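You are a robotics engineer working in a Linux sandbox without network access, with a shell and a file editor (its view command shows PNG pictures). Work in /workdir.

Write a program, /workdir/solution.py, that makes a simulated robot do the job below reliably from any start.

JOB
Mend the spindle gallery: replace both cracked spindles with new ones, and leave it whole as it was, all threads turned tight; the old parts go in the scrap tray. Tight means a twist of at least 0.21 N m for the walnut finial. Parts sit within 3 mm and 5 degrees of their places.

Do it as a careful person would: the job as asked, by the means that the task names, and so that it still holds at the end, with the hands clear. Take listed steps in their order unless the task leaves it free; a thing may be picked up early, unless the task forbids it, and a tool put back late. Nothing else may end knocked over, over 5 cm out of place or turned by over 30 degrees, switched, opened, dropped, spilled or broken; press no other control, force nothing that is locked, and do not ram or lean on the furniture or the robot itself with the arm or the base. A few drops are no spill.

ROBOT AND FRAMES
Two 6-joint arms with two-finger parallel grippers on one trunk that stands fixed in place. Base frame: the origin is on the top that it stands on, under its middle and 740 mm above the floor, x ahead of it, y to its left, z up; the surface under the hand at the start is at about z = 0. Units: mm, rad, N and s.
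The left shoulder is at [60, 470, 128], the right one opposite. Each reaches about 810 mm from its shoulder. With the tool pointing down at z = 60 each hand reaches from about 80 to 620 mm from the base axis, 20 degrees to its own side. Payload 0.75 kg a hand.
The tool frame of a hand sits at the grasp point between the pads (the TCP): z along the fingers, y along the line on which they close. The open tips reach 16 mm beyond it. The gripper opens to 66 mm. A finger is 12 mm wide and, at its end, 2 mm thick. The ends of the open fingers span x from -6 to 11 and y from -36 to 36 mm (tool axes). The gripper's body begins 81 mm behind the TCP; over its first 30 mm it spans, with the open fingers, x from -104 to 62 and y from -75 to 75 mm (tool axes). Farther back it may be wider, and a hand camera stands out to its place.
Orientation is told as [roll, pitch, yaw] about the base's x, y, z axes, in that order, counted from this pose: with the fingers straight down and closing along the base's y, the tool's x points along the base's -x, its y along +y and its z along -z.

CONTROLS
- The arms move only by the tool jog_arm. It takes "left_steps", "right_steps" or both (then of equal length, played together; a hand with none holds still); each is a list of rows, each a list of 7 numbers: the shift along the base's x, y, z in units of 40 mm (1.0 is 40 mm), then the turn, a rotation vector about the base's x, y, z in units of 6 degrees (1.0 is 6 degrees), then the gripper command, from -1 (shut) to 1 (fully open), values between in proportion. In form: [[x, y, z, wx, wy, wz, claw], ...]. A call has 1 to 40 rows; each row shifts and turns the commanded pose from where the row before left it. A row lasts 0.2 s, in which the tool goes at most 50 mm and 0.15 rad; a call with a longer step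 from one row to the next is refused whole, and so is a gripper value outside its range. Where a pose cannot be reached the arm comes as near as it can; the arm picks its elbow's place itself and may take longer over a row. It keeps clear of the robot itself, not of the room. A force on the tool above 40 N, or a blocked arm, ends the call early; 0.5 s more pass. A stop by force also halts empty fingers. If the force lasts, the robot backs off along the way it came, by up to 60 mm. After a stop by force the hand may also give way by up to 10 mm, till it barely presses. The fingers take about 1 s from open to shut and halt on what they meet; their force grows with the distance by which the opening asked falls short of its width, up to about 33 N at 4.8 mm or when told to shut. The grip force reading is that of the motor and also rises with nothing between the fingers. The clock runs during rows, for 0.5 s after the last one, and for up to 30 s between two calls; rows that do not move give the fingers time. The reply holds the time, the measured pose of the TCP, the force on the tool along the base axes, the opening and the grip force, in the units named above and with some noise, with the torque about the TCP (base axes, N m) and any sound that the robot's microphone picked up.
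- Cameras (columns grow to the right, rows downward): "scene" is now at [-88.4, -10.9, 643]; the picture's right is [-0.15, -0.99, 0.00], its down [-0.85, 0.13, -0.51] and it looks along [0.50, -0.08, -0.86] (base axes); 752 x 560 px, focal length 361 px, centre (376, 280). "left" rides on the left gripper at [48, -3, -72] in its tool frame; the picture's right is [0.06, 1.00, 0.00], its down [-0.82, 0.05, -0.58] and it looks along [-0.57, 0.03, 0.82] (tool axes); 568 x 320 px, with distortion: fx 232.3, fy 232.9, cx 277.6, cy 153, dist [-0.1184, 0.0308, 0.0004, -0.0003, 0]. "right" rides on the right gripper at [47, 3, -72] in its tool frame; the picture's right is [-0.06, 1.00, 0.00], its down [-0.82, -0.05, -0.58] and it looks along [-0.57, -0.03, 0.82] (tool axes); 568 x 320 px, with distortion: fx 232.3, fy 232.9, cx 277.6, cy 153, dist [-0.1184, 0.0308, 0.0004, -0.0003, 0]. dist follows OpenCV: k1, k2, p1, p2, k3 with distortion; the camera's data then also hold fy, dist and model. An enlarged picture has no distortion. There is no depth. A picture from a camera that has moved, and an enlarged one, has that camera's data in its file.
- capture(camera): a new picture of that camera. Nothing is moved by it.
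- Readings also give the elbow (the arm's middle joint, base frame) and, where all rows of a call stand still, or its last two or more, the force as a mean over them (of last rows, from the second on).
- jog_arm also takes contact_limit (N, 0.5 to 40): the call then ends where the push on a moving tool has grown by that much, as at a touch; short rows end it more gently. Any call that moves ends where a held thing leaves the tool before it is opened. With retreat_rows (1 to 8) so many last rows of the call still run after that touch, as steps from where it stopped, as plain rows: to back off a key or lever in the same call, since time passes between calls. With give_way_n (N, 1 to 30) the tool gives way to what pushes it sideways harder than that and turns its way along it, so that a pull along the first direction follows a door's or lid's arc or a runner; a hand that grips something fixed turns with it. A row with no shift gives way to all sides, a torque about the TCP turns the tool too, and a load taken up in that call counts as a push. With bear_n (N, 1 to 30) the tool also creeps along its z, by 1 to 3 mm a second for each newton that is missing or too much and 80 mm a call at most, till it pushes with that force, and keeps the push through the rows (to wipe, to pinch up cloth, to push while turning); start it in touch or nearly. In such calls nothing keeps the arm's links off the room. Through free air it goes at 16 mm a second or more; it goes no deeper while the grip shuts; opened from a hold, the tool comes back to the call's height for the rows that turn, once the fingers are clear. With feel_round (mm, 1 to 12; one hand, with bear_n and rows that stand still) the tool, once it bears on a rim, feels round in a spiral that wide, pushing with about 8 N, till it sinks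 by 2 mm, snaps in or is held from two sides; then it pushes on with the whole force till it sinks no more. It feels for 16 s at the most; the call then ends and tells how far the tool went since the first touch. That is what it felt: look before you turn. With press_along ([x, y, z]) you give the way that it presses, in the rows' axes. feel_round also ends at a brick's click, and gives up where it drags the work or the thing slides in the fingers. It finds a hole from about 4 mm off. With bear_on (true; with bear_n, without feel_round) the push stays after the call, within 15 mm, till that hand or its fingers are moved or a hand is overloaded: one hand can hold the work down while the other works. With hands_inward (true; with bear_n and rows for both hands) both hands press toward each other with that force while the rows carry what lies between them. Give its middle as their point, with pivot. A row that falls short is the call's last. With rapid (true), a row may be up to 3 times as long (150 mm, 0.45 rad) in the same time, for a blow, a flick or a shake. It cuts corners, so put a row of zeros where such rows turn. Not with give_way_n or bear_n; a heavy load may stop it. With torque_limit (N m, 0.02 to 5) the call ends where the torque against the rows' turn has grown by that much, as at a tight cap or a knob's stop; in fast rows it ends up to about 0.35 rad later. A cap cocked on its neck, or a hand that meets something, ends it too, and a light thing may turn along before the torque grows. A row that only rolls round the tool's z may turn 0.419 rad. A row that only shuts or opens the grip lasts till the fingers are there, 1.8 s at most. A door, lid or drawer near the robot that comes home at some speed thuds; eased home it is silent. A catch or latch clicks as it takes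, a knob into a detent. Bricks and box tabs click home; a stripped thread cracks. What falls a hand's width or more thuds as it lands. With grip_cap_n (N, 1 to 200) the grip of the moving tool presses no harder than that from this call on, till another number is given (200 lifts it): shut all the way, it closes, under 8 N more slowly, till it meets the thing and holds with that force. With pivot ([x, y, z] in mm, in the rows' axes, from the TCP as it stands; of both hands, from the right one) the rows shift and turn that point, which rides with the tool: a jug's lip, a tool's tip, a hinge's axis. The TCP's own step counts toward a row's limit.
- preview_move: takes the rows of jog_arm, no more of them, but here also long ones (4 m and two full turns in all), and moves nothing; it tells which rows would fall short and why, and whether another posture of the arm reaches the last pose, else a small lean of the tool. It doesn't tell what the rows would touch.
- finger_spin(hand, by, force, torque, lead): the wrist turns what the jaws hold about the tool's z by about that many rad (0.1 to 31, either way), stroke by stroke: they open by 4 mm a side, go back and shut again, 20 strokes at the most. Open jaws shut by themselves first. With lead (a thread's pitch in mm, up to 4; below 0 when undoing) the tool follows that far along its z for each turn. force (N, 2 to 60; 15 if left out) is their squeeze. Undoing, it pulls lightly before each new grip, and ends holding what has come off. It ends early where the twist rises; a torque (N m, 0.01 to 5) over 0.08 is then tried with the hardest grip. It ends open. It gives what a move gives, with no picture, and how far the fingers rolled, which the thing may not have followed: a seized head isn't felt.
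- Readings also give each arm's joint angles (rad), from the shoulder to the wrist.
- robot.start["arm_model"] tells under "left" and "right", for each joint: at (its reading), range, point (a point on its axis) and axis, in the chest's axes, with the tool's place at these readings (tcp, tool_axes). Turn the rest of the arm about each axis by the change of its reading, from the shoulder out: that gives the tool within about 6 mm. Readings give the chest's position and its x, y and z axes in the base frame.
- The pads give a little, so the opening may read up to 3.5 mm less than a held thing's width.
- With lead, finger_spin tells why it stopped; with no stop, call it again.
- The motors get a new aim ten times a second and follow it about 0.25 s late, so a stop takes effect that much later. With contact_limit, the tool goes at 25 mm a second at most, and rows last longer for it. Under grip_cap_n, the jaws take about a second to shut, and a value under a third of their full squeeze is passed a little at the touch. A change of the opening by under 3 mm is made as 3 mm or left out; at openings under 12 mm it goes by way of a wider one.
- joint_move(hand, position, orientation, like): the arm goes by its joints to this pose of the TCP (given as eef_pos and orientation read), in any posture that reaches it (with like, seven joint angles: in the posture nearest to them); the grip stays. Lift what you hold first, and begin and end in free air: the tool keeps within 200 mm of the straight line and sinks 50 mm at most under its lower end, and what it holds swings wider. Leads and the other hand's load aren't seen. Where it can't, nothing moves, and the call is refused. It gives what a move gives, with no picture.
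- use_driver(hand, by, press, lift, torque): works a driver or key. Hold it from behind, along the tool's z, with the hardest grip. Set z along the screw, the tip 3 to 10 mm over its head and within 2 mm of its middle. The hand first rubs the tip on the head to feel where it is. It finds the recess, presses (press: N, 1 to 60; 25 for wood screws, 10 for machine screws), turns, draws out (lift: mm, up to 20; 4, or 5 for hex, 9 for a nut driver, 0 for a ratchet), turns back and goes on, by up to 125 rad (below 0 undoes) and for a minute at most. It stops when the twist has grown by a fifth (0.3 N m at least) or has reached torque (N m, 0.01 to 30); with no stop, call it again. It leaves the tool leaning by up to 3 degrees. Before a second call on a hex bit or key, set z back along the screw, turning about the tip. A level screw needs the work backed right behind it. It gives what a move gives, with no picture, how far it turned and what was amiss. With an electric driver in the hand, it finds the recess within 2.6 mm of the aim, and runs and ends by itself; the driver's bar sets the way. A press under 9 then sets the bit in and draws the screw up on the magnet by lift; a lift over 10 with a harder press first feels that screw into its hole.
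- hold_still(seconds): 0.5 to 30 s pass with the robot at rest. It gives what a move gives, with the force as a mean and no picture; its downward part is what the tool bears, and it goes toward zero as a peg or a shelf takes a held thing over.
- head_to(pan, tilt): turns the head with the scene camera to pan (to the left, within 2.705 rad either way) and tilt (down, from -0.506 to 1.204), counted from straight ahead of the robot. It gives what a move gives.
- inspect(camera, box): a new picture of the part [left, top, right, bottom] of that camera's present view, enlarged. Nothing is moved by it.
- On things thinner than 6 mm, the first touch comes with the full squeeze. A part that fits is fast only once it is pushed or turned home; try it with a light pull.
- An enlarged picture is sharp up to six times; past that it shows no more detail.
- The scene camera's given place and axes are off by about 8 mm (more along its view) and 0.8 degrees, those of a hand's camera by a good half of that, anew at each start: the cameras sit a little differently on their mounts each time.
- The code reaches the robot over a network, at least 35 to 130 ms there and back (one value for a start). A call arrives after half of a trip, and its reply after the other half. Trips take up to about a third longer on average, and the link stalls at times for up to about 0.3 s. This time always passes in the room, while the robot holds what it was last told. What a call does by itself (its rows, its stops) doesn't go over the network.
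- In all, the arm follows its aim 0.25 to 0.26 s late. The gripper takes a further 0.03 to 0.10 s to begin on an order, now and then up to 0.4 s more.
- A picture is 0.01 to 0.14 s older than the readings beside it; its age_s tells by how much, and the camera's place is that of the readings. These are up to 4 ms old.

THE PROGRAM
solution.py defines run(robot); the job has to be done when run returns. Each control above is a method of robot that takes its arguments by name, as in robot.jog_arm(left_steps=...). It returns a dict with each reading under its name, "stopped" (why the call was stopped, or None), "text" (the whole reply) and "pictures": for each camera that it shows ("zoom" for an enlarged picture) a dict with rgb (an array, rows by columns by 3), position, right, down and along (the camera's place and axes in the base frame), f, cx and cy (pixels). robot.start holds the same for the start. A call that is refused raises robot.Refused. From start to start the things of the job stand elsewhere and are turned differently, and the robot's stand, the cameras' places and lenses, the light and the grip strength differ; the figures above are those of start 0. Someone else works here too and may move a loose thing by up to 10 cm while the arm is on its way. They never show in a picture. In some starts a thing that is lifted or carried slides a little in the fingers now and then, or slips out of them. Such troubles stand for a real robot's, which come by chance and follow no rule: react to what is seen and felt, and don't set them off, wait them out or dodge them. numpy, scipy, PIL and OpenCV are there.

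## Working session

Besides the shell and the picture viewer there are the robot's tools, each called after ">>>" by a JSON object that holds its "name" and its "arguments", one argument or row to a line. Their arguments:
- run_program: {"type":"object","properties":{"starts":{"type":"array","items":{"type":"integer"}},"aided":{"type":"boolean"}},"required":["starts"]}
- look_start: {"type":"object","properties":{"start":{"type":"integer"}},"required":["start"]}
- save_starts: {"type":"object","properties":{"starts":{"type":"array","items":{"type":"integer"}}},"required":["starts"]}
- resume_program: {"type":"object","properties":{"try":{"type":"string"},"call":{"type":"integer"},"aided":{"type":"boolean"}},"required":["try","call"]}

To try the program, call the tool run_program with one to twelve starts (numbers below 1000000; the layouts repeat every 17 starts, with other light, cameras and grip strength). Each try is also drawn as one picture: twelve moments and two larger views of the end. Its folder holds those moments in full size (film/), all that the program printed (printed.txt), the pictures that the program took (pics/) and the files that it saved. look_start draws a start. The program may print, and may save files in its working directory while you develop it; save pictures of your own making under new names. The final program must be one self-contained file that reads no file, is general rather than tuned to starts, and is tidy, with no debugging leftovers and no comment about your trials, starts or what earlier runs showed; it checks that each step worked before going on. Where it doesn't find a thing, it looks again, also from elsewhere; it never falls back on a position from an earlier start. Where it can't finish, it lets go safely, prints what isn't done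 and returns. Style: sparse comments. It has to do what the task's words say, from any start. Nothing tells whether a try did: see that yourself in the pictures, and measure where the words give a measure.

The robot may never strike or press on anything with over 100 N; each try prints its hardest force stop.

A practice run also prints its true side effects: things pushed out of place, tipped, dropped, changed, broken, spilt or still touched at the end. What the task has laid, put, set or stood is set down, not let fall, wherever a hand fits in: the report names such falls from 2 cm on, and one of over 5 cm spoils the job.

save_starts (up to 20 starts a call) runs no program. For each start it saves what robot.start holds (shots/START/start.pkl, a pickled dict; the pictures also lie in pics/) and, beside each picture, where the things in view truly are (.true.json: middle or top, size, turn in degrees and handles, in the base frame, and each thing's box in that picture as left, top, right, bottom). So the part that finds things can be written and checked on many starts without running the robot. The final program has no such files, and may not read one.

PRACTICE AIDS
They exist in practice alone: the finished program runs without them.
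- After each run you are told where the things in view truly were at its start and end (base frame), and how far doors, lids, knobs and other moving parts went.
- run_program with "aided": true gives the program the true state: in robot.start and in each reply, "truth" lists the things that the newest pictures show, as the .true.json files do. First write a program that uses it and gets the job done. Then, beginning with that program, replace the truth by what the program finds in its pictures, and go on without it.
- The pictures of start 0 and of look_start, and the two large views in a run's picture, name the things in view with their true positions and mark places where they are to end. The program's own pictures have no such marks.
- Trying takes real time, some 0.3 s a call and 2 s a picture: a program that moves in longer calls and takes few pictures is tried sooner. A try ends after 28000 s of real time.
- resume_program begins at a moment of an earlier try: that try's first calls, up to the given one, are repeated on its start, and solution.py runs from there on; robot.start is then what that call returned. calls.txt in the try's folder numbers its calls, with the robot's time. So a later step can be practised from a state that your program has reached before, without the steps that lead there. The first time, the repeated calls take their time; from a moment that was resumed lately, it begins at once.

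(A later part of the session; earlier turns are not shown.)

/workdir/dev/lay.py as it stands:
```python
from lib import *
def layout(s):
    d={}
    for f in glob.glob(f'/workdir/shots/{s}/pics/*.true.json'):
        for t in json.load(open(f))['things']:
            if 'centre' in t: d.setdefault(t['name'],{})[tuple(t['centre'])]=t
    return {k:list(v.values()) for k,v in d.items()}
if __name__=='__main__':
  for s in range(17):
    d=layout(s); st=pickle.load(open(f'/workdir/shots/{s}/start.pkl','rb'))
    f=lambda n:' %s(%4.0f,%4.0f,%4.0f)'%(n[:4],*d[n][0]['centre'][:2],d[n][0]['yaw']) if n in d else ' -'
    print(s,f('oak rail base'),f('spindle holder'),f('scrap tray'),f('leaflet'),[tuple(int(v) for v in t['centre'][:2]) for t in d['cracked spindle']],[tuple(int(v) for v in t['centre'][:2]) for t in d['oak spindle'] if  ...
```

```bash
cd /workdir; cat src/f_job.py
```

```text
# ---------------------------------------------------------------- the job

FINIAL_GRIP, RAIL_GRIP, COLLAR_GRIP, BELLY = 22.5, 20.0, 104.0, 58.0
LEANS = [a * DEG for a in (0, 10, 20, 30, -10)]
ROLL_LIMIT, PITCH, SURELY_ON, THREAD_LENGTH, TIGHT = 2.7, 1.25, 6.7, 7.5, 0.37


class Repair(Handler):
    def __init__(self, robot):
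        super().__init__(robot)
        self.cracked, self.spares, self.tight, self.carried = None, [], False, np.zeros(3)

    def survey(self):
        for arm in self.arms:
            self.find_fingers(arm, self.robot.start["pictures"][arm.side])
        for arm in self.arms:
            self.park(arm)
        view = self.plain = self.view()
        self.bare = (255 * view.tint("grey")).astype(np.uint8)
        for thing in (self.base, self.holder, self.tray, self.leaflet):
            self.locate(thing, view)
        self.fit([self.gallery_view()], self.group(self.base))
        self.find_spares()
        arm = min(self.arms, key=lambda a: self.upright_reach(a, self.base.at))
        out = arm.azimuth(self.base.at)
        self.travel(arm, self.above(arm, tool_pose(self.base.at - 40 * heading(out), out), 270))
        self.look(arm, self.base)

    def locate(self, thing, view):
        """Find a thing in the scene picture: where it was, else near there, else anywhere on the bench."""
        known, before = thing in self.placed, thing.T
        if known:
            saved = self.belief.save()
            self.belief.loosen(thing, flat(4, 2))
            if self.fit([view], self.group(thing), 0.7 if thing is self.tray else 0.85):
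                return True
            self.belief.restore(saved)
        centres, yaws = grid(np.arange(60, 600, 5.0), np.arange(-480, 480, 5.0), [0.0]), np.arange(-180, 0, 4) * DEG
        if thing is self.leaflet:
            return self.search(thing, view, LEAFLET_FACE, "pale", grid(np.arange(380, 760, 8.0), np.arange(-250, 250, 8.0), [0.0]),
                               np.arange(-135, -45, 3) * DEG)
        if known:
            yaws = yaws + np.pi / 2 + yaw_of(before)
        elif thing is self.holder:
            yaws = yaws + np.pi / 2
        patch = {self.base: rectangle(300, 32, RAIL_TOP) if self.rail.parent is thing else rectangle(300, 44, BASE_TOP),
                 self.holder: rectangle(184, 96, HOLDER_TOP), self.tray: rectangle(130, 190, 30),
                 self.rail: rectangle(300, 32, 18), self.finial: rectangle(20, 20, 20)}[thing]
        near = centres[np.linalg.norm(centres - before[:3, 3], axis=1) < 140]
        found = any(self.search(thing, view, patch, "red" if thing is self.tray else "wood", places, yaws)
                    for places in [near] * known + [centres])
        print("   located", thing.name, found, before[:3, 3], thing.at, "%.0f %.0f" % (yaw_of(before) / DEG, yaw_of(thing.T) / DEG))  #D
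        return found

    def gallery_view(self):
        return self.view(around=apply(self.base.world, grid((-160, 160), (-50, 50), (0, 180))))

    def find_spares(self):
        view = self.view(around=apply(self.holder.world, grid((-100, 100), (-50, 50), (0, 130))))
        self.fit([view], [self.holder])
        spares = [Node("spindle", pose((x, y, HOLDER_TOP - TENON)), SPINDLE, self.holder) for x, y in HOLDER_SLOTS]
        shares = []
        for spare in spares:
            outline = Outline(view, [spare])
            offset, clear = outline.search(view.project(outline.placed(outline.P)), 2.0)
            shares.append(((np.abs(offset) < 2.0) & (clear > 0.25)).sum() / max(40, len(offset)))
        print("   spares", np.array(shares))  #D
        self.spares = [spares[i] for i in np.argsort(shares)[-2:]]
        self.parts += self.spares
        self.fit([view], self.group(self.holder))

    def find_cracked(self):
        """The two spindles that are greyer than the others."""
        for arm in self.arms:
            self.park(arm)
        view = self.gallery_view()
        self.fit([view], self.group(self.base))
        warmth = {}
        for spindle in self.spindles.values():
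            P = apply(spindle.world, grid((-3, 0, 3), (-3, 0, 3), np.arange(30, 112, 6.0)))
            uv = view.project(P)
            seen = view.sees(uv) & ~hidden(P, view.camera.at, [t for t in self.group(self.base) if t is not spindle])
            r, _, b = view.read(view.smooth, uv[seen]).T + 4
            warmth[spindle] = np.median(np.log(r / b))
        print("   warmth", np.array(list(warmth.values())))  #D
        self.cracked = sorted(warmth, key=warmth.get)[:2]

    # ------------------------------------------------------------ the gallery

    def upright_reach(self, arm, p):
        """By how many mm the arm can work upright over the stud of a gallery at p."""
        out = (p - arm.shoulder)[..., :2]
        reach = np.linalg.norm(out, axis=-1)
        inward = np.arccos(out[..., 0] / reach) - arm.error[0]
        return np.minimum(np.minimum(533 - reach, reach - 230), (INWARD_LIMIT - 0.015 - inward) * reach)

    def stud_arm(self):
        """The arm that reaches the stud best; the other one makes way."""
        arm, other = sorted(self.arms, key=lambda a: -self.upright_reach(a, self.base.at))
        self.park(other)
        return arm

    def carry_gallery(self, arm, shift):
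        """Take the whole gallery by its finial and set it down a little further on."""
        base, top = self.base, UP * (RAIL_TOP + FINIAL_GRIP)
        options = [(yaw, lean * DEG) for lean in (0, 8, 16, 24) for yaw in turns(arm.azimuth(base.at))]
        options = [o for o in options if arm.solve(grasp_at(base.at + shift + top + UP * 25, *o), 8) is not None]
        option = self.choose(arm, options, lambda *o: grasp_at(base.at + top, *o), 55, [self.finial], 25, 3)
        self.reach_for(arm, self.finial, lambda: grasp_at(base.at + top, *option), 55)
        self.shut_on(arm, self.finial, 33)
        start, before = arm.hand.T, base.at
        try:
            arm.load = WEIGHT[base.name]
            arm.move(shifted(start, UP * 10), step=2.0, learn=False)
            arm.move(shifted(start, UP * 10 + shift), step=4.0, learn=False)
            arm.move(shifted(start, shift), step=1.5, learn=False)
        finally:
            arm.load = 0.0
            base.T = shifted(base.T, (arm.hand.at - start[:3, 3]) * [1, 1, 0])
            self.belief.loosen(base, flat(4, 3))
            self.carried += base.at - before
        arm.move(shifted(start, shift - UP * 2), step=1.5, learn=False)
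        arm.grip(58)
        self.lift(arm, 45)
        self.find(arm, base)
        print("   carried", shift, base.at - before, yaw_of(base.T) / DEG)  #D

    def free_shifts(self, shifts):
        """Those of these shifts that take the gallery past everything else."""
        room = self.room_map((5, 20), [t for t in self.placed if t is not self.base])
        outline = apply(self.base.world, np.vstack([grid(np.linspace(-150, 150, 16), (-22, 22), [0.0]),
                                                    grid((-126, -98, 98, 126), (-48, 48), [0.0])]))
        gaps = np.min([room(outline + k * shifts[:, None]).min(1) for k in (0.25, 0.5, 0.75, 1)], axis=0)
        return shifts[gaps >= min(20, room(outline).min() - 2)]

    def bring_within_reach(self):
        shifts = self.free_shifts(grid(np.arange(-160, 161, 5.0), np.arange(-160, 161, 5.0), [0.0]))
        ways = [(shift, arm) for arm in self.arms for shift in shifts[self.upright_reach(arm, self.base.at + shifts) > 25]]
        if not ways:
            raise Trouble("the gallery cannot be brought within reach")
        shift, arm = min(ways, key=lambda way: np.linalg.norm(way[0]))
        self.park(self.other(arm))
        self.carry_gallery(arm, shift)

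    def put_back(self):
        shifts = self.free_shifts(-self.carried * np.linspace(0.8, 0, 9)[:, None])
        self.carry_gallery(self.stud_arm(), shifts[0])
        self.carried *= 0

    # ------------------------------------------------------------ the finial

    def finial_grasp(self, arm, twist, offset=0.0):
        T = tool_pose(self.finial.at + UP * FINIAL_GRIP, arm.azimuth(self.finial.at))
        q = arm.solve(T)
        if q is None:
            raise Trouble("the finial is out of reach")
        return T @ pose(yaw=twist - arm.spin * q[5]) @ pose([-offset, 0, 0])

    def finial_height(self):
        return apply(inv(self.base.world), self.finial.at)[2] - RAIL_TOP

    def regrip(self, arm, twist, offset=0.0):
        """Take the finial on its stud afresh, with the wrist at this angle."""
        if np.linalg.norm(arm.hand.at - self.finial.at - UP * FINIAL_GRIP) > 12:
            self.reach_for(arm, self.finial, lambda: self.finial_grasp(arm, 0.0, offset), 55)
        elif arm.claw == -1:
            arm.press(0)
            arm.grip(52)
        if abs(twist - arm.twist) > 0.05:
            arm.roll(twist - arm.twist, 0.4)
        self.belief.loosen(self.finial, spread(0, 0, 0, 0.1))
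        self.belief.loosen(self.base, flat(1.0, 1.0))
        before = self.base.at
        self.settle(arm, self.finial, lambda: self.finial_grasp(arm, twist, offset), 0.8)
        self.carried += self.base.at - before
        self.shut_on(arm, self.finial, 33)

    def stroke(self, arm, angle, step, torque, force=3.5):
        """Turn the finial on its stud, bearing down so that the gallery stays put."""
        arm.press(force)
        before = arm.twist
        stopped = arm.roll(angle, step, torque_limit=torque)
        self.finial.T = shifted(self.finial.T, UP * PITCH * (before - arm.twist) / (2 * np.pi))
        print("   stroke %.2f" % self.finial_height(), self.base.at, "%.1f" % (yaw_of(self.base.T) / DEG), arm.torque, "%.2f" % arm.twist)  #D
        return stopped

    def comes_off(self, arm):
        """Pull a little, and see whether the finial leaves the gallery behind."""
        finial, base = self.finial, self.base
        arm.press(0)
        self.belief.loosen(finial, spread(0, 0, 0, 0.5))
        self.belief.loosen(base, flat(1.0, 1.0))
        self.find(arm, base)
        before, start, saved = self.finial_height(), arm.hand.T, self.belief.save()
        self.own(arm, finial)
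        self.lift(arm, 8)
        rise = arm.hand.at[2] - start[2, 3]
        base.T = shifted(base.T, UP * rise / 2)
        self.belief.loosen(base, spread(1, 0.5, 1, 4))
        self.belief.loosen(finial, spread(0, 0, 0, 2))
        seen = self.look(arm, base)
        print("   pull", before, self.finial_height(), rise, base.at)  #D
        if seen and self.finial_height() > before + 3 and base.at[2] < 2:
            base.T = pose(base.at * [1, 1, 0], yaw=yaw_of(base.T))
            self.belief.reset(base, flat(1.5, 0.5))
            return True
        arm.load = 0.0
        arm.move(shifted(start, -UP * 4), step=2.0, learn=False)
        self.belief.restore(saved)
        return False

    def unscrew(self):
        arm = self.stud_arm()
        self.regrip(arm, 0.0, PAD_MIDDLE)
        self.stroke(arm, -1.0, 0.05, 0.6, 5)
        for _ in range(16):
            self.regrip(arm, ROLL_LIMIT)
            height = self.finial_height()
            last = height > SURELY_ON - 0.35
            angle = ROLL_LIMIT + arm.twist
            self.stroke(arm, -(angle if last else min(angle, (SURELY_ON - height) / PITCH * 2 * np.pi)), 0.3, 0.2)
            if last and self.comes_off(arm):
                return self.lift(arm, 20)
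        raise Trouble("the finial does not come off")

    def set_finial_aside(self, arm):
        rail, in_hand = self.rail, inv(grasp_at(UP * RAIL_GRIP, 0.0))
        self.put_aside(arm, self.finial, [Node(rail.name, self.spot_for(arm, rail, in_hand), RAIL)] if rail.parent else [])

    def take_finial(self):
        arm, part = self.stud_arm(), self.finial
        yaw, = self.choose(arm, [(y,) for y in turns(arm.azimuth(part.at))],
                           lambda y: tool_pose(part.at + UP * FINIAL_GRIP, y), 55, [part])
        self.reach_for(arm, part, lambda: tool_pose(part.at + UP * FINIAL_GRIP, yaw), 55, 0.6)
        self.shut_on(arm, part, 33)
        self.own(arm, part)
        self.lift(arm, 40)

    def lower_in(self, arm, part, seat, over, top, watch, depth=5.0, then=None):
        """Lower a held part past the height at which it meets its seat. over(h) holds it h above the seat."""
        lead = np.zeros(3)

        def offset():
            return part.at - apply(self.base.world, seat)

        for attempt in range(8):
            for _ in range(3):
                arm.home(shifted(over(top + 2.5), lead), 0.45)
                watch()
                if np.hypot(*(offset() - lead)[:2]) < 0.6 and abs(offset()[2] - top - 2.5) < 1.5:
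                    break
            before = offset()  #D
            arm.move(shifted(over(top - depth), lead), step=1.2, learn=False)
            if then:
                then()
            self.belief.loosen(part, in_fingers(part, 0.5, 0.7, 0.2))
            watch()
            miss = offset() * [1, 1, 0]
            print("   lower", part.name, top, attempt, before, offset(), "tilt %.1f" % (tilt_of(part.world) / DEG))  #D
            if offset()[2] < top - 1.8:
                return
            lead = lead - 0.6 * miss if np.linalg.norm(miss - lead) > 1 else 1.3 * heading(2.4 * attempt)
            arm.move(shifted(arm.hand.T, UP * 4), step=2.0, learn=False)
        raise Trouble(f"the {part.name} does not go in")

    def start_thread(self, arm):
        part = self.finial

        def over(height):
            p = apply(self.base.world, UP * (RAIL_TOP + height))
            q = arm.solve(upright_at(part.T, p, arm.azimuth(p)))
            if q is None:
                raise Trouble("the stud is out of reach")
            return upright_at(part.T, p, arm.azimuth(p) + ROLL_LIMIT + arm.spin * q[5])

        def first_turn():
            arm.press(3.5)
            arm.roll(ROLL_LIMIT - arm.twist, 0.2, torque_limit=0.2)

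        self.travel(arm, self.above(arm, over(10) @ pose([-30, 0, 0]), 40))
        self.belief.loosen(part, in_fingers(part, 1.5, 2))
        self.find(arm, self.base)
        arm.move(self.above(arm, over(10), 15), over(16))
        self.lower_in(arm, part, UP * RAIL_TOP, over, STUD_TOP - RAIL_TOP, lambda: self.find(arm, self.base), 5, first_turn)
        truth(self.robot, "base", "finial")  #D
        self.disown(arm, part, self.base, pose(UP * (RAIL_TOP + THREAD_LENGTH - PITCH * (arm.twist + ROLL_LIMIT) / (2 * np.pi))))
        self.belief.loosen(part, spread(0, 0, 0, 0.4))

    def screw_down(self):
        arm = self.stud_arm()
        for _ in range(14):
            self.regrip(arm, -ROLL_LIMIT)
            stopped = self.stroke(arm, ROLL_LIMIT - arm.twist, 0.25 if self.finial_height() > 2 else 0.1, 0.13)
            if stopped and self.finial_height() < 1.5 and self.tighten(arm):
                self.tight = True
                return self.lift(arm, 45)
        raise Trouble("the finial does not come tight")

    def tighten(self, arm):
        """Turn on in small steps till the wrist feels the wanted twist, and open the fingers under that load."""
        self.regrip(arm, 0.0, PAD_MIDDLE)
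        arm.press(5)
        for _ in range(40):
            arm.roll(0.04, 0.04)
            print("   twist %.2f" % arm.twist, arm.torque, arm.width)  #D
            if arm.torque[2] > TIGHT:
                arm.grip(60)
                arm.press(0)
                return True
        return False

    # ------------------------------------------------------------ the handrail

    def take_rail(self):
        arm, rail = self.stud_arm(), self.rail

        def grasp(k):
            return grasp_at(rail.at + UP * RAIL_GRIP, yaw_of(rail.world) + k * np.pi)

        ends = sorted((0, 1), key=lambda k: abs(wrap(yaw_of(self.base.T) + k * np.pi - arm.azimuth(self.base.at))))
        k, = self.choose(arm, [(k,) for k in ends], grasp, 55, self.group(rail.chain()[-1]))
        self.reach_for(arm, rail, lambda: grasp(k), 55, 0.8)
        self.shut_on(arm, rail, 32)
        self.own(arm, rail)
        self.lift(arm, 42)

    def seat_rail(self, arm):
        rail = self.rail

        def over(height, k, aside=0.0):
            return self.base.world @ pose([0, aside, RAIL_SEAT + height], yaw=k * np.pi) @ inv(rail.T)

        def watch():
            self.belief.loosen(self.base, flat(0.5, 0.2))
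            self.find(arm, self.base, more=[self.gallery_view()])

        k = int(abs(wrap(tool_yaw(over(0, 0)) - arm.azimuth(self.base.at))) > ROLL_LIMIT)
        aside = 60 * np.sign(apply(inv(self.base.world), arm.shoulder)[1])
        self.travel(arm, self.above(arm, over(30, k, aside), 20))
        self.belief.loosen(rail, in_fingers(rail, 2, 1.5, 0.3))
        self.find(arm, self.base)
        arm.move(self.above(arm, over(30, k), 12), over(33, k))
        for top in (STUD_TOP - RAIL_SEAT, TENON):
            self.lower_in(arm, rail, UP * RAIL_SEAT, lambda h: over(h, k), top, watch, 6)
        arm.move(over(-2, k), step=1.5, learn=False)
        arm.press(4)
        watch()
        print("   down", apply(inv(self.base.world), rail.at), wrap(yaw_of(rail.world) - yaw_of(self.base.world), np.pi) / DEG, tilt_of(rail.world) / DEG)  #D
        truth(self.robot, "base", "handrail")  #D
        self.let_go(arm, rail, 55, self.base, pose(UP * RAIL_SEAT, yaw=k * np.pi))
        self.lift(arm, 45)

    # ------------------------------------------------------------ the spindles

    def aslant_first(self, options):
        """Options that begin with a yaw; those go first from which the camera sees past the neighbouring spindles."""
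        return sorted(options, key=lambda o: abs(wrap(o[0] - yaw_of(self.base.T), np.pi)) < 28 * DEG)

    def collar_grasp(self, foot, ignore, leans=LEANS):
        """The yaw and lean with which the left hand holds a spindle that stands there."""
        p = foot + UP * COLLAR_GRIP
        options = self.aslant_first([(yaw, lean) for lean in leans for yaw in turns(self.left.azimuth(p), 10)])
        return self.choose(self.left, options, lambda *o: grasp_at(p, *o), 36, ignore, 30, 8)

    def slot(self, x):
        return apply(self.base.world, [x, 0, BASE_TOP - TENON])

    def take_spindle(self, arm, part, yaw, lean):
        self.park(self.other(arm))
        self.reach_for(arm, part, lambda: grasp_at(apply(part.world, UP * COLLAR_GRIP), yaw, lean), 36, 0.8, 35)
        self.shut_on(arm, part, 18)
        self.own(arm, part)
        self.lift(arm, 135)

    def pull(self, part):
        self.take_spindle(self.left, part, *self.collar_grasp(part.at, [part]))

    def empty_slots(self):
        return [x for x in SLOTS if self.spindles[x].parent is not self.base]

    def take_spare(self):
        """Take a new spindle with a lean that also suits the slot it is meant for."""
        part, leans = next(s for s in self.spares if s.parent is self.holder), list(LEANS)
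        while True:
            _, lean = self.collar_grasp(self.slot(self.empty_slots()[0]), [], leans)
            try:
                grasp = self.collar_grasp(part.at, [part], [lean])
                break
            except OutOfReach:
                leans.remove(lean)
        self.take_spindle(self.left, part, *grasp)

    def hand_over(self, part):
        """The left hand holds the spindle out aslant, and the right hand takes it across its middle."""
        left, right = self.arms

        def held_out(p, yaw, slant):
            back = inv(part.T)
            T = pose(p, turn(UP * yaw) @ turn([0, -slant, 0])) @ pose(-UP * BELLY)
            return T @ pose(yaw=-tool_yaw(back)) @ back

        def across(T, short=0.0):
            x = -T[:3, 2]
            z = unit(np.cross(x, np.cross(x, UP)))
            return pose(apply(T, UP * (BELLY - 4)), np.array([x, np.cross(z, x), z]).T) @ pose([-PAD_MIDDLE, 0, -7.5 - short])

        options = [((x, y, z), -np.pi / 2, slant * DEG) for z in (240, 290) for x in (250, 200, 320)
                   for y in (-40, 20, -100) for slant in (45, 35)]
        options = [o for o in options if right.solve(across(held_out(*o) @ part.T), 12) is not None]
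        option = self.choose(left, options, held_out, 18, (), 0, 30)
        print("   meet", option)  #D
        self.travel(left, held_out(*option))
        self.belief.loosen(part, in_fingers(part, 2, 3))
        self.find(left, part)
        right.grip(60)
        self.travel(right, across(part.world, 80))
        self.find(right, part)
        right.move(across(part.world, 30))
        self.find(right, part)
        right.move(across(part.world), step=5)
        self.settle(right, part, lambda: across(part.world), 1.5)
        self.shut_on(right, part, 19)
        left.grip(45)
        left.load = 0.0
        self.own(right, part)
        left.move(shifted(left.hand.T, part.world[:3, 2] * 45), step=6)
        self.park(left)

    def scrap(self, part):
        arm, tray = self.right, self.tray
        across = 20 if any(s.parent is tray for s in self.cracked) else -20

        def lying(k, height=0.0):
            T = tray.world @ pose([across, 0, 13.5 + height], yaw=np.pi / 2 + k * np.pi)
            T = T @ pose(R=turn([0, np.pi / 2, 0])) @ pose(-UP * BELLY)
            return min((T @ pose(yaw=a) @ inv(part.T) for a in np.arange(360) * DEG), key=lambda F: F[2, 2])

        ends = sorted((0, 1), key=lambda k: abs(wrap(tool_yaw(lying(k)) - arm.azimuth(tray.at))))
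        k, = self.choose(arm, [(k,) for k in ends], lying, 30, [part])
        self.travel(arm, lying(k, 80))
        self.belief.loosen(part, in_fingers(part, 2, 3))
        self.find(arm, tray)
        arm.home(lying(k, 16), 1.5)
        self.find(arm, tray)
        arm.move(lying(k, 2), step=2.0, learn=False)
        print("   down", apply(inv(tray.world), apply(part.world, UP * BELLY)))  #D
        self.let_go(arm, part, 30, tray, inv(tray.world) @ part.world)
        self.belief.loosen(part, flat(8, 5))
        self.lift(arm, 60)

    def insert(self, part):
        arm, x = self.left, self.empty_slots()[0]
        yaw, = self.choose(arm, self.aslant_first([(y,) for y in turns(arm.azimuth(self.slot(x)), 5)]),
                           lambda y: upright_at(part.T, self.slot(x), y), 36, [part], 30, 8)

        def over(height):
            return upright_at(part.T, self.slot(x) + UP * (TENON + height), yaw)

        def watch():
            around = apply(part.world, grid((-45, 45), (-45, 45), (0, 20)))
            self.find(arm, self.base, around, [self.view(around=np.vstack([around, around + UP * 70]))])

        self.travel(arm, self.above(arm, over(0), 130))
        self.belief.loosen(part, in_fingers(part, 2, 2))
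        self.find(arm, self.base)
        arm.move(self.above(arm, over(0), 115), self.above(arm, over(0), 35))
        watch()
        arm.move(over(15), over(5))
        self.lower_in(arm, part, [x, 0, BASE_TOP - TENON], lambda h: over(h - TENON), TENON, watch, 6)
        arm.move(over(-TENON - 2), step=1.5, learn=False)
        self.belief.loosen(part, in_fingers(part, 1, 1))
        self.find(arm, self.base)
        print("   in slot", apply(inv(self.base.world), part.at), tilt_of(part.world) / DEG)  #D
        self.let_go(arm, part, 36, self.base, pose([x, 0, BASE_TOP - TENON]))
        self.spindles[x] = part
        self.lift(arm, 45)

    # ------------------------------------------------------------ the order of work

    def swapped(self):
        return bool(self.cracked) and all(s.parent is self.tray for s in self.cracked) and not self.empty_slots()

    def next_step(self):
        """What is to be done next, as a method and its arguments; None when all is done."""
        base, rail, finial = self.base, self.rail, self.finial
        for arm in self.arms:
            for part in self.held(arm):
                if part is finial:
                    return (self.start_thread if self.swapped() else self.set_finial_aside), arm
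                if part is rail:
                    return (self.seat_rail, arm) if self.swapped() else (self.put_aside, arm, rail)
                if part in self.spares:
                    return self.insert, part
                return (self.hand_over if arm is self.left else self.scrap), part
        if not self.swapped():
            if finial.parent is base:
                near = max(self.upright_reach(arm, base.at) for arm in self.arms) > 13
                return (self.unscrew if near else self.bring_within_reach),
            if rail.parent is base:
                return self.take_rail,
            if not self.cracked:
                return self.find_cracked,
            old = [s for s in self.cracked if s.parent is base]
            return (self.pull, old[0]) if old else (self.take_spare,)
        if rail.parent is not base:
            return self.take_rail,
        if finial.parent is not base:
            return self.take_finial,
        if not self.tight:
            return self.screw_down,
        return (self.put_back,) if np.linalg.norm(self.carried) > 30 else None

    def back_off(self, arm):
        """Take the hand up and out of the way, with what it still holds."""
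        for part in self.held(arm):
            if arm.width < 3:
                part.attach(None)
                self.belief.fix(part)
                arm.load = 0.0
                say("LOST", part.name, part.at, arm.hand.at); self.lost = part  #D
        if not self.held(arm):
            if arm.claw == -1:
                arm.press(0)
                arm.grip(arm.width + 20)
            if arm.hand.at[2] < 290:
                arm.move(arm.hand.T @ pose(-UP * 45), step=5.0, learn=False)
        if arm.hand.at[2] < 250:
            self.lift(arm, 270 - arm.hand.at[2])

    def recover(self):
        """Clear the hands away and see afresh where everything is."""
        arms = sorted(self.arms, key=lambda a: len(self.held(a)))
        for arm in arms:
            self.back_off(arm)
        for arm in arms:
            self.park(arm)
        view = self.view()
        if hasattr(self, "lost"): self.view(around=self.lost.at * [1, 1, 0] + grid((-150, 150), (-150, 150), [0.0])); raise RuntimeError("lost")  #D
        for thing in self.placed[1:]:
            self.locate(thing, view)

    def work(self):
        self.survey()
        troubles = 0
        while step := self.next_step():
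            print("STEP", step[0].__name__, self.robot.n)  #D
            checkpoint(self, "%03d_%s" % (self.robot.n, step[0].__name__))  #D
            try:
                step[0](*step[1:])
            except Trouble as trouble:
                say("TROUBLE", self.robot.n, step[0].__name__, trouble)  #D
                print(traceback.format_exc())  #D
                troubles += 1
                if troubles > 4:
                    raise
                self.recover()
        for arm in self.arms:
            self.park(arm)
```

```bash
cd /workdir; cat dev/hooks.py dev/all.py dev/mk.py dev/off.py dev/sim.py; ls; ls dev
```

```text
# ---- development hooks
import pickle, time
np.set_printoptions(precision=2, suppress=True, linewidth=220)
import builtins, os, traceback
QUIET=[os.getcwd().find('/workdir/dev')<0]
def say(*a): builtins.print(*a); print(*a) if QUIET[0] else None
def print(*a):
    if QUIET[0]:
        with open('log.txt','a') as f: builtins.print(*a,file=f)
    else: builtins.print(*a)
_N=[0]; _T0=time.process_time()
def _draw(view,things,blockers):
    im=view.rgb.copy(); im[view.blind]=im[view.blind]*0.7+np.array([0,0,60]); sc=1.5 if im.shape[1]<700 else 1.14
    im=cv2.resize(im,None,fx=sc,fy=sc,interpolation=cv2.INTER_CUBIC)
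    o=Outline(view,things,blockers,5); uv=view.project(o.placed(o.P)); r,c=o.search(uv,1.0)
    for p,a,b in zip(uv,r,c):
        cv2.circle(im,tuple((((p+.5)*sc-.5)*16).round().astype(int)),12,(0,255,0) if abs(a)<1.2 and b>.25 else (255,0,255),-1,cv2.LINE_AA,4)
    return im
_init=Fit.__init__
def _fit(self,belief,views,things,blockers=(),coarse=True):
    _init(self,belief,views,things,blockers,coarse); _N[0]+=1
    names=sorted({t.name for t in things})
    print('  fit',_N[0],[v.camera.chain()[v.camera.name=='zoom'].name[:5]+'z'*(v.camera.name=='zoom') for v in views],' '.join('%s %d/%.2f'%(n[:7],*self.support(*[t for t in things if t.name==n])) for n in names),'z %.1f'%self.surprise)
    for k,v in enumerate(views):
        im=_draw(v,things,blockers); cv2.putText(im,'%d'%_N[0],(5,22),0,.8,(255,255,0),2); cv2.imwrite('fit%03d_%d.jpg'%(_N[0],k),im[...,::-1])
Fit.__init__=_fit
def _short(r,side):
    return '%s F%s M%s w%.1f g%.0f t%.0f'%(np.array(r[side+'_eef_pos']),np.array(r[side+'_force']),np.array(r[side+'_torque']),r[side+'_width'],r[side+'_finger_force'],r['t'])
class Spy:
    def __init__(self,robot): self._r=robot; self.start=robot.start; self.Refused=robot.Refused; self.n=0; self.truth=robot.start.get('truth')
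    def __getattr__(self,name):
        f=getattr(self._r,name)
        def g(**k):
            r=f(**k); self.n+=1
            if r.get('truth'): self.truth=r['truth']
            opts={a:b for a,b in k.items() if not a.endswith('steps')}
            if name not in('capture','inspect') and ((opts and name!='joint_move') or r['stopped'] or 'out of reach' in r['text'] or 'sound' in r['text'] or 'heard' in r['text']):
                side=k.get('hand') or ('left' if 'left_steps' in k else 'right')
                print(' #%d'%self.n,name,opts,_short(r,side),'|',r['stopped'],'|',[l for l in r['text'].split('\n') if not l.startswith(('stop','left_','right_','t:','chest','head pan','left joints','right joints'))])
            return r
        return g
def truth(robot,*names):
    for t in robot.truth or []:
        if 'centre' in t and any(n in t['name'] for n in names): print('    TRUE',t['name'],t['centre'],t['yaw'],t['tilt'])
def show(n):
    T=n.world; print('    est ',n.name,T[:3,3],'yaw %.1f tilt %.1f'%(yaw_of(T)/DEG,tilt_of(T)/DEG))
import io
class _P(pickle.Pickler):
    def persistent_id(self,o):
        if isinstance(o,Spy): return ('robot',)
        if isinstance(o,type) and globals().get(o.__name__) is o and o.__module__==Spy.__module__: return ('class',o.__name__)
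def _vget(v): return dict(pic=dict(rgb=cv2.imencode('.jpg',v.rgb,[cv2.IMWRITE_JPEG_QUALITY,92])[1],f=v.f[0],fy=v.f[1],cx=v.c[0]+.5,cy=v.c[1]+.5,dist=v.dist),camera=v.camera,blind=np.packbits(v.blind))
def _vset(v,d):
    if 'pic' not in d: return vars(v).update(d)
    v.__init__(dict(d['pic'],rgb=cv2.imdecode(d['pic']['rgb'],1)),d['camera']); v.blind=np.unpackbits(d['blind'])[:v.blind.size].reshape(v.blind.shape)>0
View.__getstate__=_vget; View.__setstate__=_vset
def checkpoint(b,name):
    with open('ck_%s.pkl'%name,'wb') as f: _P(f).dump((b,b.robot.n,_N[0]))
    print('CHECKPOINT',name,'call',b.robot.n)
def resume(robot,path):
    class U(pickle.Unpickler):
        def persistent_load(self,p): return robot if p[0]=='robot' else globals()[p[1]]
    b,robot.n,_N[0]=U(open('/workdir/runs/'+path,'rb')).load(); return b
VERBOSE=[False]
_play=Arm.play
def play(self,path,*a,**k):
    r=_play(self,path,*a,**k)
    if VERBOSE[0]:
        print('      play n%d dq'%len(path),((self.q-path[-1])*1e3).round(1),'dx',(self.forward(self.q)[:3,3]-self.forward(path[-1])[:3,3]).round(1),'bias',(self.bias*1e3).round(1),'fr',self.friction.round(2))
    return r
Arm.play=play
def staged(b,*stages):
    try:
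        for s in stages: s(b)
    except Exception as e:
        checkpoint(b,'crash'); print(traceback.format_exc()); say('FAILED',b.robot.n,repr(e),[l.split()[-1] for l in traceback.format_exc().split('\n') if ', in ' in l][1:])

def run(robot):
    robot=Spy(robot); b=Repair(robot)
    staged(b,Repair.work)
import sys
sys.path.insert(0,'/workdir/dev')
from lib import source
src=source()
if len(sys.argv)==1: src=''.join(l for l in src.splitlines(True) if not l.rstrip().endswith('#D'))
open('/workdir/solution.py','w').write(src+''.join(open(f).read() for f in sys.argv[1:]))
"""offline: from off import *; b=load('032_start0/ck_crash.pkl')"""
import sys; sys.path.insert(0,'/workdir/dev')
from lib import source
exec(source()+open('/workdir/dev/hooks.py').read())
class Dummy: n=0
def load(p): return resume(Dummy(),p)
"""kinematic dry run from a survey state: python3 sim.py [layouts]"""
import sys; sys.path.insert(0,'/workdir/dev')
from lib import source
exec(source()+open('/workdir/dev/hooks.py').read())
import glob
from lay import layout
class Dummy:
    n=0; truth=None
LOG=[]
def print(*a): LOG.append(' '.join(str(x) for x in a))
def checkpoint(*a): pass
def say(*a): raise RuntimeError(str(a))
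class FakeFit:
    def agrees(self,*a): return True
    def support(self,*a): return 100,1.0
Bench.fit=lambda *a,**k: FakeFit()
Bench.view=lambda *a,**k: None
B=[None]; W={}
def note(k,v):
    st=[l for l in LOG if l.startswith('STEP')][-1].split()[1] if any(l.startswith('STEP') for l in LOG) else '-'
    if v<W.get(k,(1e9,))[0]: W[k]=(round(float(v),3),st)
def setq(arm,q):
    arm.q=np.array(q); arm.hand.T=arm.forward(arm.q+arm.error); arm.command=arm.hand.T
def play(self,path,*a,**k):
    for q in path:
        note('margin',self.margin(q)); T=self.forward(q); note('reach',WRIST_REACH-np.linalg.norm(T[:3,3]-200*T[:3,2]-self.shoulder))
    if path: setq(self,path[-1])
Arm.play=play
Arm.anchor=lambda s:None
Arm.press=lambda s,f:None
def roll(self,angle,*a,**k):
    b=B[0]; stop=None
    if self.claw==-1 and angle>0 and b.finial.parent is b.base and b.finial_height()-angle/2/np.pi*PITCH<0: self.torque=np.array([0,0,1.]); stop='t'
    q=self.q.copy(); q[5]+=self.spin*angle; setq(self,q); note('margin',self.margin(q)); return stop
Arm.roll=roll
def grip(self,w,**k):
    self.claw=float(np.clip(2*w/66-1,-1,1)); self.width=w; return w
Arm.grip=grip
def shut_on(self,arm,part,size): arm.claw=-1; arm.width=size
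Handler.shut_on=shut_on
def td(self,d):
    b=B[0]; p=b.held(self)[0]; self.move(shifted(self.hand.T,-UP*(14 if p.name=='spindle' else 18))); return True
Arm.touch_down=td
def comes_off(self,arm):
    if self.finial_height()<7.4: return False
    self.own(arm,self.finial); self.lift(arm,8); return True
Repair.comes_off=comes_off
def fc(self):
    for a in self.arms: self.park(a)
    xs=min(((-84.,42.),(84.,-42.)),key=lambda xs:sum(min(np.linalg.norm(self.spindles[x].at[:2]-np.array(t['centre'][:2])) for x in xs) for t in L['cracked spindle']))
    self.cracked=[self.spindles[x] for x in xs]
Repair.find_cracked=fc
Repair.survey=lambda s:None
_rg=Bench.route_gap; _tr=Bench.travel
def route_gap(self,arm,route):
    g=_rg(self,arm,route); self._best=max(self._best,g); self._n+=1; return g
def travel(self,arm,T):
    self._best=-1e9; self._n=0; _tr(self,arm,T); note('route',self._best); note('tries',-self._n); self._n>8 and print('  slow',[l for l in LOG if l.startswith('STEP')][-1].split()[1],arm.side,T[:3,3].round(),self._n,round(self._best))
Bench.route_gap=route_gap; Bench.travel=travel
_ch=Handler.choose
def choose(self,arm,options,tool,width,ignore,*a):
    o=_ch(self,arm,options,tool,width,ignore,*a); note('room',self.clearance(arm,arm.solve(tool(*o)),width,ignore)); return o
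Handler.choose=choose
_sg=Repair.collar_grasp
def sg(self,*a):
    r=_sg(self,*a); note('-lean',-r[1]/DEG); a[0][2]>15 and note('off',abs(wrap(r[0]-yaw_of(self.base.T),np.pi))/DEG); return r
Repair.collar_grasp=sg
def make(s):
    global L
    L=layout(s)
    f=glob.glob(f'/workdir/runs/039_start{s}/ck_survey.pkl')+sorted(glob.glob(f'/workdir/runs/*_start{s}/ck_00?_*.pkl'))
    if not f: return None
    b=resume(Dummy(),f[0][len('/workdir/runs/'):]); b.cracked,b.tight,b.carried=None,False,np.zeros(3)
    if b.bare.dtype!=np.uint8: b.bare=(255*b.bare).astype(np.uint8)
    for a in b.arms: a.spin=np.sign(a.axes[5]@a.tool0[:3,2]); a.limits[0,1]=INWARD_LIMIT
    return b
if __name__=='__main__':
  for s in [int(a) for a in sys.argv[1:]] or range(17):
    b=B[0]=make(s); LOG.clear(); W.clear(); t=time.time()
    if b is None: continue
    try: b.work(); r='ok'
    except Exception as e: r='FAILED %r in %s'%(e,[l for l in LOG if l.startswith('STEP')][-1]); tb=traceback.format_exc(); r+=' '+str([l.strip().split(',')[-1] for l in tb.split('\n') if 'line' in l])
    builtins.print(s,r,'%.0fs'%(time.time()-t),b.stud_arm().side if r=='ok' else '',W,[l.strip() for l in LOG if l.strip().startswith(('slow',))])
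dev
mont.py
pics
runs
shots
solution.py
src
src_v1
src_v2
start0
__pycache__
all.py
an1.py
an10.py
an11.py
an12.py
an13.py
an14.py
an15.py
an16.py
an17.py
an18.py
an19.py
an2.py
an20.py
an3.py
an4.py
an5.py
an6.py
an7.py
an8.py
an9.py
hooks.py
kin.py
lay.py
lib.py
mk.py
off.py
sim.py
stages.py
survey.py
t1.py
x1.py
x10.py
x2.py
x3.py
x4.py
x5.py
x6.py
x7.py
x8.py
x9.py
```

```bash
cd /workdir; cat dev/lib.py dev/lay.py dev/an19.py; ls runs | tail -30; ls runs/048_start2039 | head -50; du -sh runs; df -h . | tail -1
```

```text
import sys,glob,json,pickle,time
import numpy as np
from PIL import Image
np.set_printoptions(precision=2,suppress=True,linewidth=200)
def source():
    order=['a_geom','a2_parts','b_vision','c_arm','d_find','e_hand','f_job']
    import os
    return ''.join(open(f'/workdir/src/{n}.py').read() for n in order if os.path.exists(f'/workdir/src/{n}.py'))
open('/tmp/core.py','w').write(source()); sys.path.insert(0,'/tmp')
from core import *
def loadpic(f):
    p=json.load(open(f.replace('.png','.json'))); p['rgb']=np.array(Image.open(f).convert('RGB')); return p
def draw(view,things,blockers=(),scale=2,gain=1.0,spacing=4,hits=True):
    im=np.clip(255*(view.rgb/255.)**(1/gain),0,255).astype(np.uint8)
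    im=cv2.resize(im,None,fx=scale,fy=scale,interpolation=cv2.INTER_CUBIC)
    o=Outline(view,things,blockers,spacing); uv=view.project(o.placed(o.P)); r,c=o.search(uv,1.0)
    for p,a,b in zip(uv,r,c):
        cv2.circle(im,tuple((((p+.5)*scale-.5)*16).round().astype(int)),int(10*max(1,scale/1.5)),(0,255,0) if abs(a)<1.2 and b>.25 else (0,120,255),-1,cv2.LINE_AA,4)
    return im
def sheet(ims,out,cols=2):
    h=max(i.shape[0] for i in ims);w=max(i.shape[1] for i in ims);rows=(len(ims)+cols-1)//cols
    W=np.zeros((h*rows,w*cols,3),np.uint8)
    for k,i in enumerate(ims): W[k//cols*h:k//cols*h+i.shape[0],k%cols*w:k%cols*w+i.shape[1]]=i
    Image.fromarray(W).save(out)
from lib import *
def layout(s):
    d={}
    for f in glob.glob(f'/workdir/shots/{s}/pics/*.true.json'):
        for t in json.load(open(f))['things']:
            if 'centre' in t: d.setdefault(t['name'],{})[tuple(t['centre'])]=t
    return {k:list(v.values()) for k,v in d.items()}
if __name__=='__main__':
  for s in range(17):
    d=layout(s); st=pickle.load(open(f'/workdir/shots/{s}/start.pkl','rb'))
    f=lambda n:' %s(%4.0f,%4.0f,%4.0f)'%(n[:4],*d[n][0]['centre'][:2],d[n][0]['yaw']) if n in d else ' -'
    print(s,f('oak rail base'),f('spindle holder'),f('scrap tray'),f('leaflet'),[tuple(int(v) for v in t['centre'][:2]) for t in d['cracked spindle']],[tuple(int(v) for v in t['centre'][:2]) for t in d['oak spindle'] if t['centre'][2]<75],[k for k in d if k not in('oak rail base','spindle holder','scrap tray','leaflet','cracked spindle','oak spindle','oak handrail','walnut finial')], np.round(st['arm_model']['left']['point'][1]))
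import off; from off import *; _init=off._init; off.print=lambda *a:None
import glob,builtins,time,sys,pickle
from lay import layout
class R: pass
n=[0]
def cnt(self,*a,**k): n[0]+=1; _init(self,*a,**k)
Fit.__init__=cnt
for s in range(2001,2041):
    r=R(); r.start=pickle.load(open(f'/workdir/shots/{s}/start.pkl','rb')); b=Repair(r); L=layout(s); v=b.view(pic=r.start['pictures']['scene']); out=[]
    for t,name in ((b.base,'oak rail base'),(b.holder,'spindle holder'),(b.tray,'scrap tray'),(b.leaflet,'leaflet')):
        n[0]=0; ok=b.locate(t,v)
        out.append('%s n%d %.0f'%(t.name[:4] if ok else 'MISS',n[0],np.linalg.norm(t.at[:2]-L[name][0]['centre'][:2]) if name in L else -1))
    builtins.print(s,*out,b.eye.T[:3,3].round(),sep='|',end='\n' if s%2==0 else '   ')
041_start5
041_start6
041_start7
041_start8
041_start9
042_start1003
042_start1004
042_start1005
042_start1006
042_start1007
042_start1008
042_start1012
042_start1014
042_start1015
042_start1016
043_start1016
044_start1016
045_start1016
048_start2001
048_start2002
048_start2003
048_start2004
048_start2005
048_start2006
048_start2007
048_start2008
048_start2009
048_start2010
048_start2011
048_start2039
calls.txt
ck_009_unscrew.pkl
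ck_094_set_finial_aside.pkl
ck_107_take_rail.pkl
ck_117_put_aside.pkl
ck_131_find_cracked.pkl
ck_133_pull.pkl
ck_144_hand_over.pkl
ck_158_scrap.pkl
ck_166_pull.pkl
ck_178_hand_over.pkl
ck_191_scrap.pkl
ck_199_take_spare.pkl
ck_209_insert.pkl
ck_232_take_spare.pkl
ck_241_insert.pkl
ck_266_take_rail.pkl
ck_277_seat_rail.pkl
ck_318_take_finial.pkl
ck_327_take_finial.pkl
ck_334_take_finial.pkl
ck_341_take_finial.pkl
ck_348_take_finial.pkl
ck_crash.pkl
film
film.png
fit001_0.jpg
fit002_0.jpg
fit003_0.jpg
fit004_0.jpg
fit005_0.jpg
fit006_0.jpg
fit007_0.jpg
fit008_0.jpg
fit009_0.jpg
fit010_0.jpg
fit011_0.jpg
fit012_0.jpg
fit013_0.jpg
fit014_0.jpg
fit015_0.jpg
fit016_0.jpg
fit017_0.jpg
fit018_0.jpg
fit019_0.jpg
fit020_0.jpg
fit021_0.jpg
fit022_0.jpg
fit023_0.jpg
fit024_0.jpg
3.8G	runs
/dev/vda        252G  5.5G   76G   7% /
```

View /workdir/start0/pics/000_scene.png

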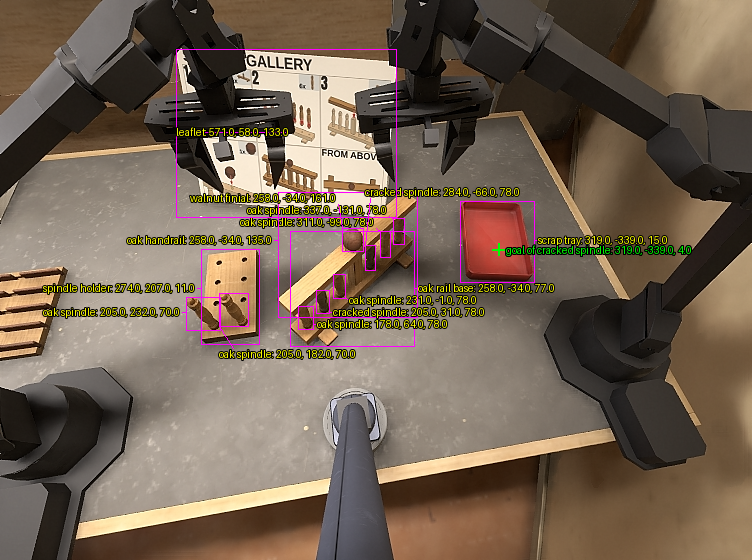

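```bash
cd /workdir/runs; grep -n "lower finial" 048_*/log.txt 042_*/log.txt | cut -c1-150; awk '/STEP start_thread/{f=1} f' 048_start2010/log.txt | head -50 | cut -c1-220
```

```text
048_start2001/log.txt:257:   lower finial 10.0 0 [ 0.12  0.07 12.19] [-0.52  0.    5.38] tilt 0.3
048_start2002/log.txt:261:   lower finial 10.0 0 [-0.05 -0.17 12.09] [-1.2   0.09  5.18] tilt 2.0
048_start2003/log.txt:269:   lower finial 10.0 0 [-0.24 -0.08 11.72] [-0.04 -0.67  6.57] tilt 1.1
048_start2004/log.txt:284:   lower finial 10.0 0 [-0.16  0.2  12.05] [-1.33  0.02  4.84] tilt 1.5
048_start2005/log.txt:274:   lower finial 10.0 0 [ 0.21  0.26 11.33] [-0.82  1.26  5.25] tilt 0.8
048_start2006/log.txt:266:   lower finial 10.0 0 [-0.35  0.16 12.85] [ 0.73 -1.36  5.12] tilt 1.7
048_start2007/log.txt:304:   lower finial 10.0 0 [ 0.36 -0.68 12.22] [ 0.43 -0.62  5.56] tilt 1.1
048_start2008/log.txt:258:   lower finial 10.0 0 [-0.43  0.17 11.92] [-0.81  0.6   4.83] tilt 1.1
048_start2009/log.txt:262:   lower finial 10.0 0 [ 0.06  0.31 12.64] [-1.82  2.62  5.15] tilt 1.7
048_start2010/log.txt:284:   lower finial 10.0 0 [ 0.16  0.06 13.02] [-0.79  0.03  8.38] tilt 1.4
048_start2011/log.txt:268:   lower finial 10.0 0 [-0.12  0.04 12.95] [-0.27 -0.12  5.47] tilt 0.3
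042_start1003/log.txt:266:   lower finial 10.0 0 [ 0.01  0.16 13.17] [ 0.04 -1.71  4.31] tilt 1.5
042_start1004/log.txt:267:   lower finial 10.0 0 [ 0.32 -0.13 12.13] [-0.43 -1.22  5.56] tilt 0.6
042_start1006/log.txt:262:   lower finial 10.0 0 [-0.14 -0.18 14.37] [-1.29  1.32  5.57] tilt 1.8
042_start1007/log.txt:251:   lower finial 10.0 0 [ 0.22 -0.16 13.19] [-0.65  0.52  5.15] tilt 0.7
042_start1014/log.txt:249:   lower finial 10.0 0 [ 0.08  0.16 12.66] [-0.04 -1.25  5.16] tilt 1.0
042_start1015/log.txt:249:   lower finial 10.0 0 [-0.55  0.18 12.39] [-1.11 -0.1   5.69] tilt 1.6
STEP start_thread 361
CHECKPOINT 361_start_thread call 361
  fit 95 ['left '] finial 48/0.98 gallery 28/0.80 handrai 50/0.96 spindle 0/0.00 z 0.7
   agree gall 28/0.80 fini 48/0.98
  fit 96 ['left '] finial 42/0.88 gallery 29/1.00 handrai 73/0.89 spindle 0/0.00 z 0.8
   agree gall 29/1.00 fini 42/0.88
 #371 jog_arm {'torque_limit': 0.2} [196.   53.9 171.4] F[-0.1  1.1  2.9] M[0.25 0.07 0.02] w31.9 g33 t807 | None | []
  fit 97 ['left '] finial 47/0.96 gallery 18/1.00 handrai 100/0.99 spindle 0/0.00 z 0.9
   agree gall 18/1.00 fini 47/0.96
   lower finial 10.0 0 [ 0.16  0.06 13.02] [-0.79  0.03  8.38] tilt 1.4
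 #375 jog_arm {} [173.1  46.4 175.8] F[  4.  -12.4   1.8] M[0.23 0.13 0.  ] w31.9 g34 t819 | None | ['left hand out of reach, approached as far as the arm can: row 2 (row 2: joint 6 at its end (1 is at the shoulder); sho
TROUBLE 375 start_thread the left hand was stopped: out of reach
Traceback (most recent call last):
  File "solution.py", line 1841, in work
    step[0](*step[1:])
    ~~~~~~~^^^^^^^^^^^
  File "solution.py", line 1576, in start_thread
    self.lower_in(arm, part, UP * RAIL_TOP, over, STUD_TOP - RAIL_TOP, lambda: self.find(arm, self.base), 5, first_turn)
    ~~~~~~~~~~~~~^^^^^^^^^^^^^^^^^^^^^^^^^^^^^^^^^^^^^^^^^^^^^^^^^^^^^^^^^^^^^^^^^^^^^^^^^^^^^^^^^^^^^^^^^^^^^^^^^^^^^^^
  File "solution.py", line 1540, in lower_in
    arm.home(shifted(over(top + 2.5), lead), 0.45)
    ~~~~~~~~^^^^^^^^^^^^^^^^^^^^^^^^^^^^^^^^^^^^^^
  File "solution.py", line 888, in home
    raise Trouble(f"the {self.side} hand was stopped: {stopped}")
<run_path>.Trouble: the left hand was stopped: out of reach

CHECKPOINT crash call 375
Traceback (most recent call last):
  File "solution.py", line 1841, in work
    step[0](*step[1:])
    ~~~~~~~^^^^^^^^^^^
  File "solution.py", line 1576, in start_thread
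    self.lower_in(arm, part, UP * RAIL_TOP, over, STUD_TOP - RAIL_TOP, lambda: self.find(arm, self.base), 5, first_turn)
    ~~~~~~~~~~~~~^^^^^^^^^^^^^^^^^^^^^^^^^^^^^^^^^^^^^^^^^^^^^^^^^^^^^^^^^^^^^^^^^^^^^^^^^^^^^^^^^^^^^^^^^^^^^^^^^^^^^^^
  File "solution.py", line 1540, in lower_in
    arm.home(shifted(over(top + 2.5), lead), 0.45)
    ~~~~~~~~^^^^^^^^^^^^^^^^^^^^^^^^^^^^^^^^^^^^^^
  File "solution.py", line 888, in home
    raise Trouble(f"the {self.side} hand was stopped: {stopped}")
<run_path>.Trouble: the left hand was stopped: out of reach

During handling of the above exception, another exception occurred:

Traceback (most recent call last):
  File "solution.py", line 1926, in staged
    for s in stages: s(b)
                     ~^^^
  File "solution.py", line 1848, in work
    self.recover()
    ~~~~~~~~~~~~^^
```

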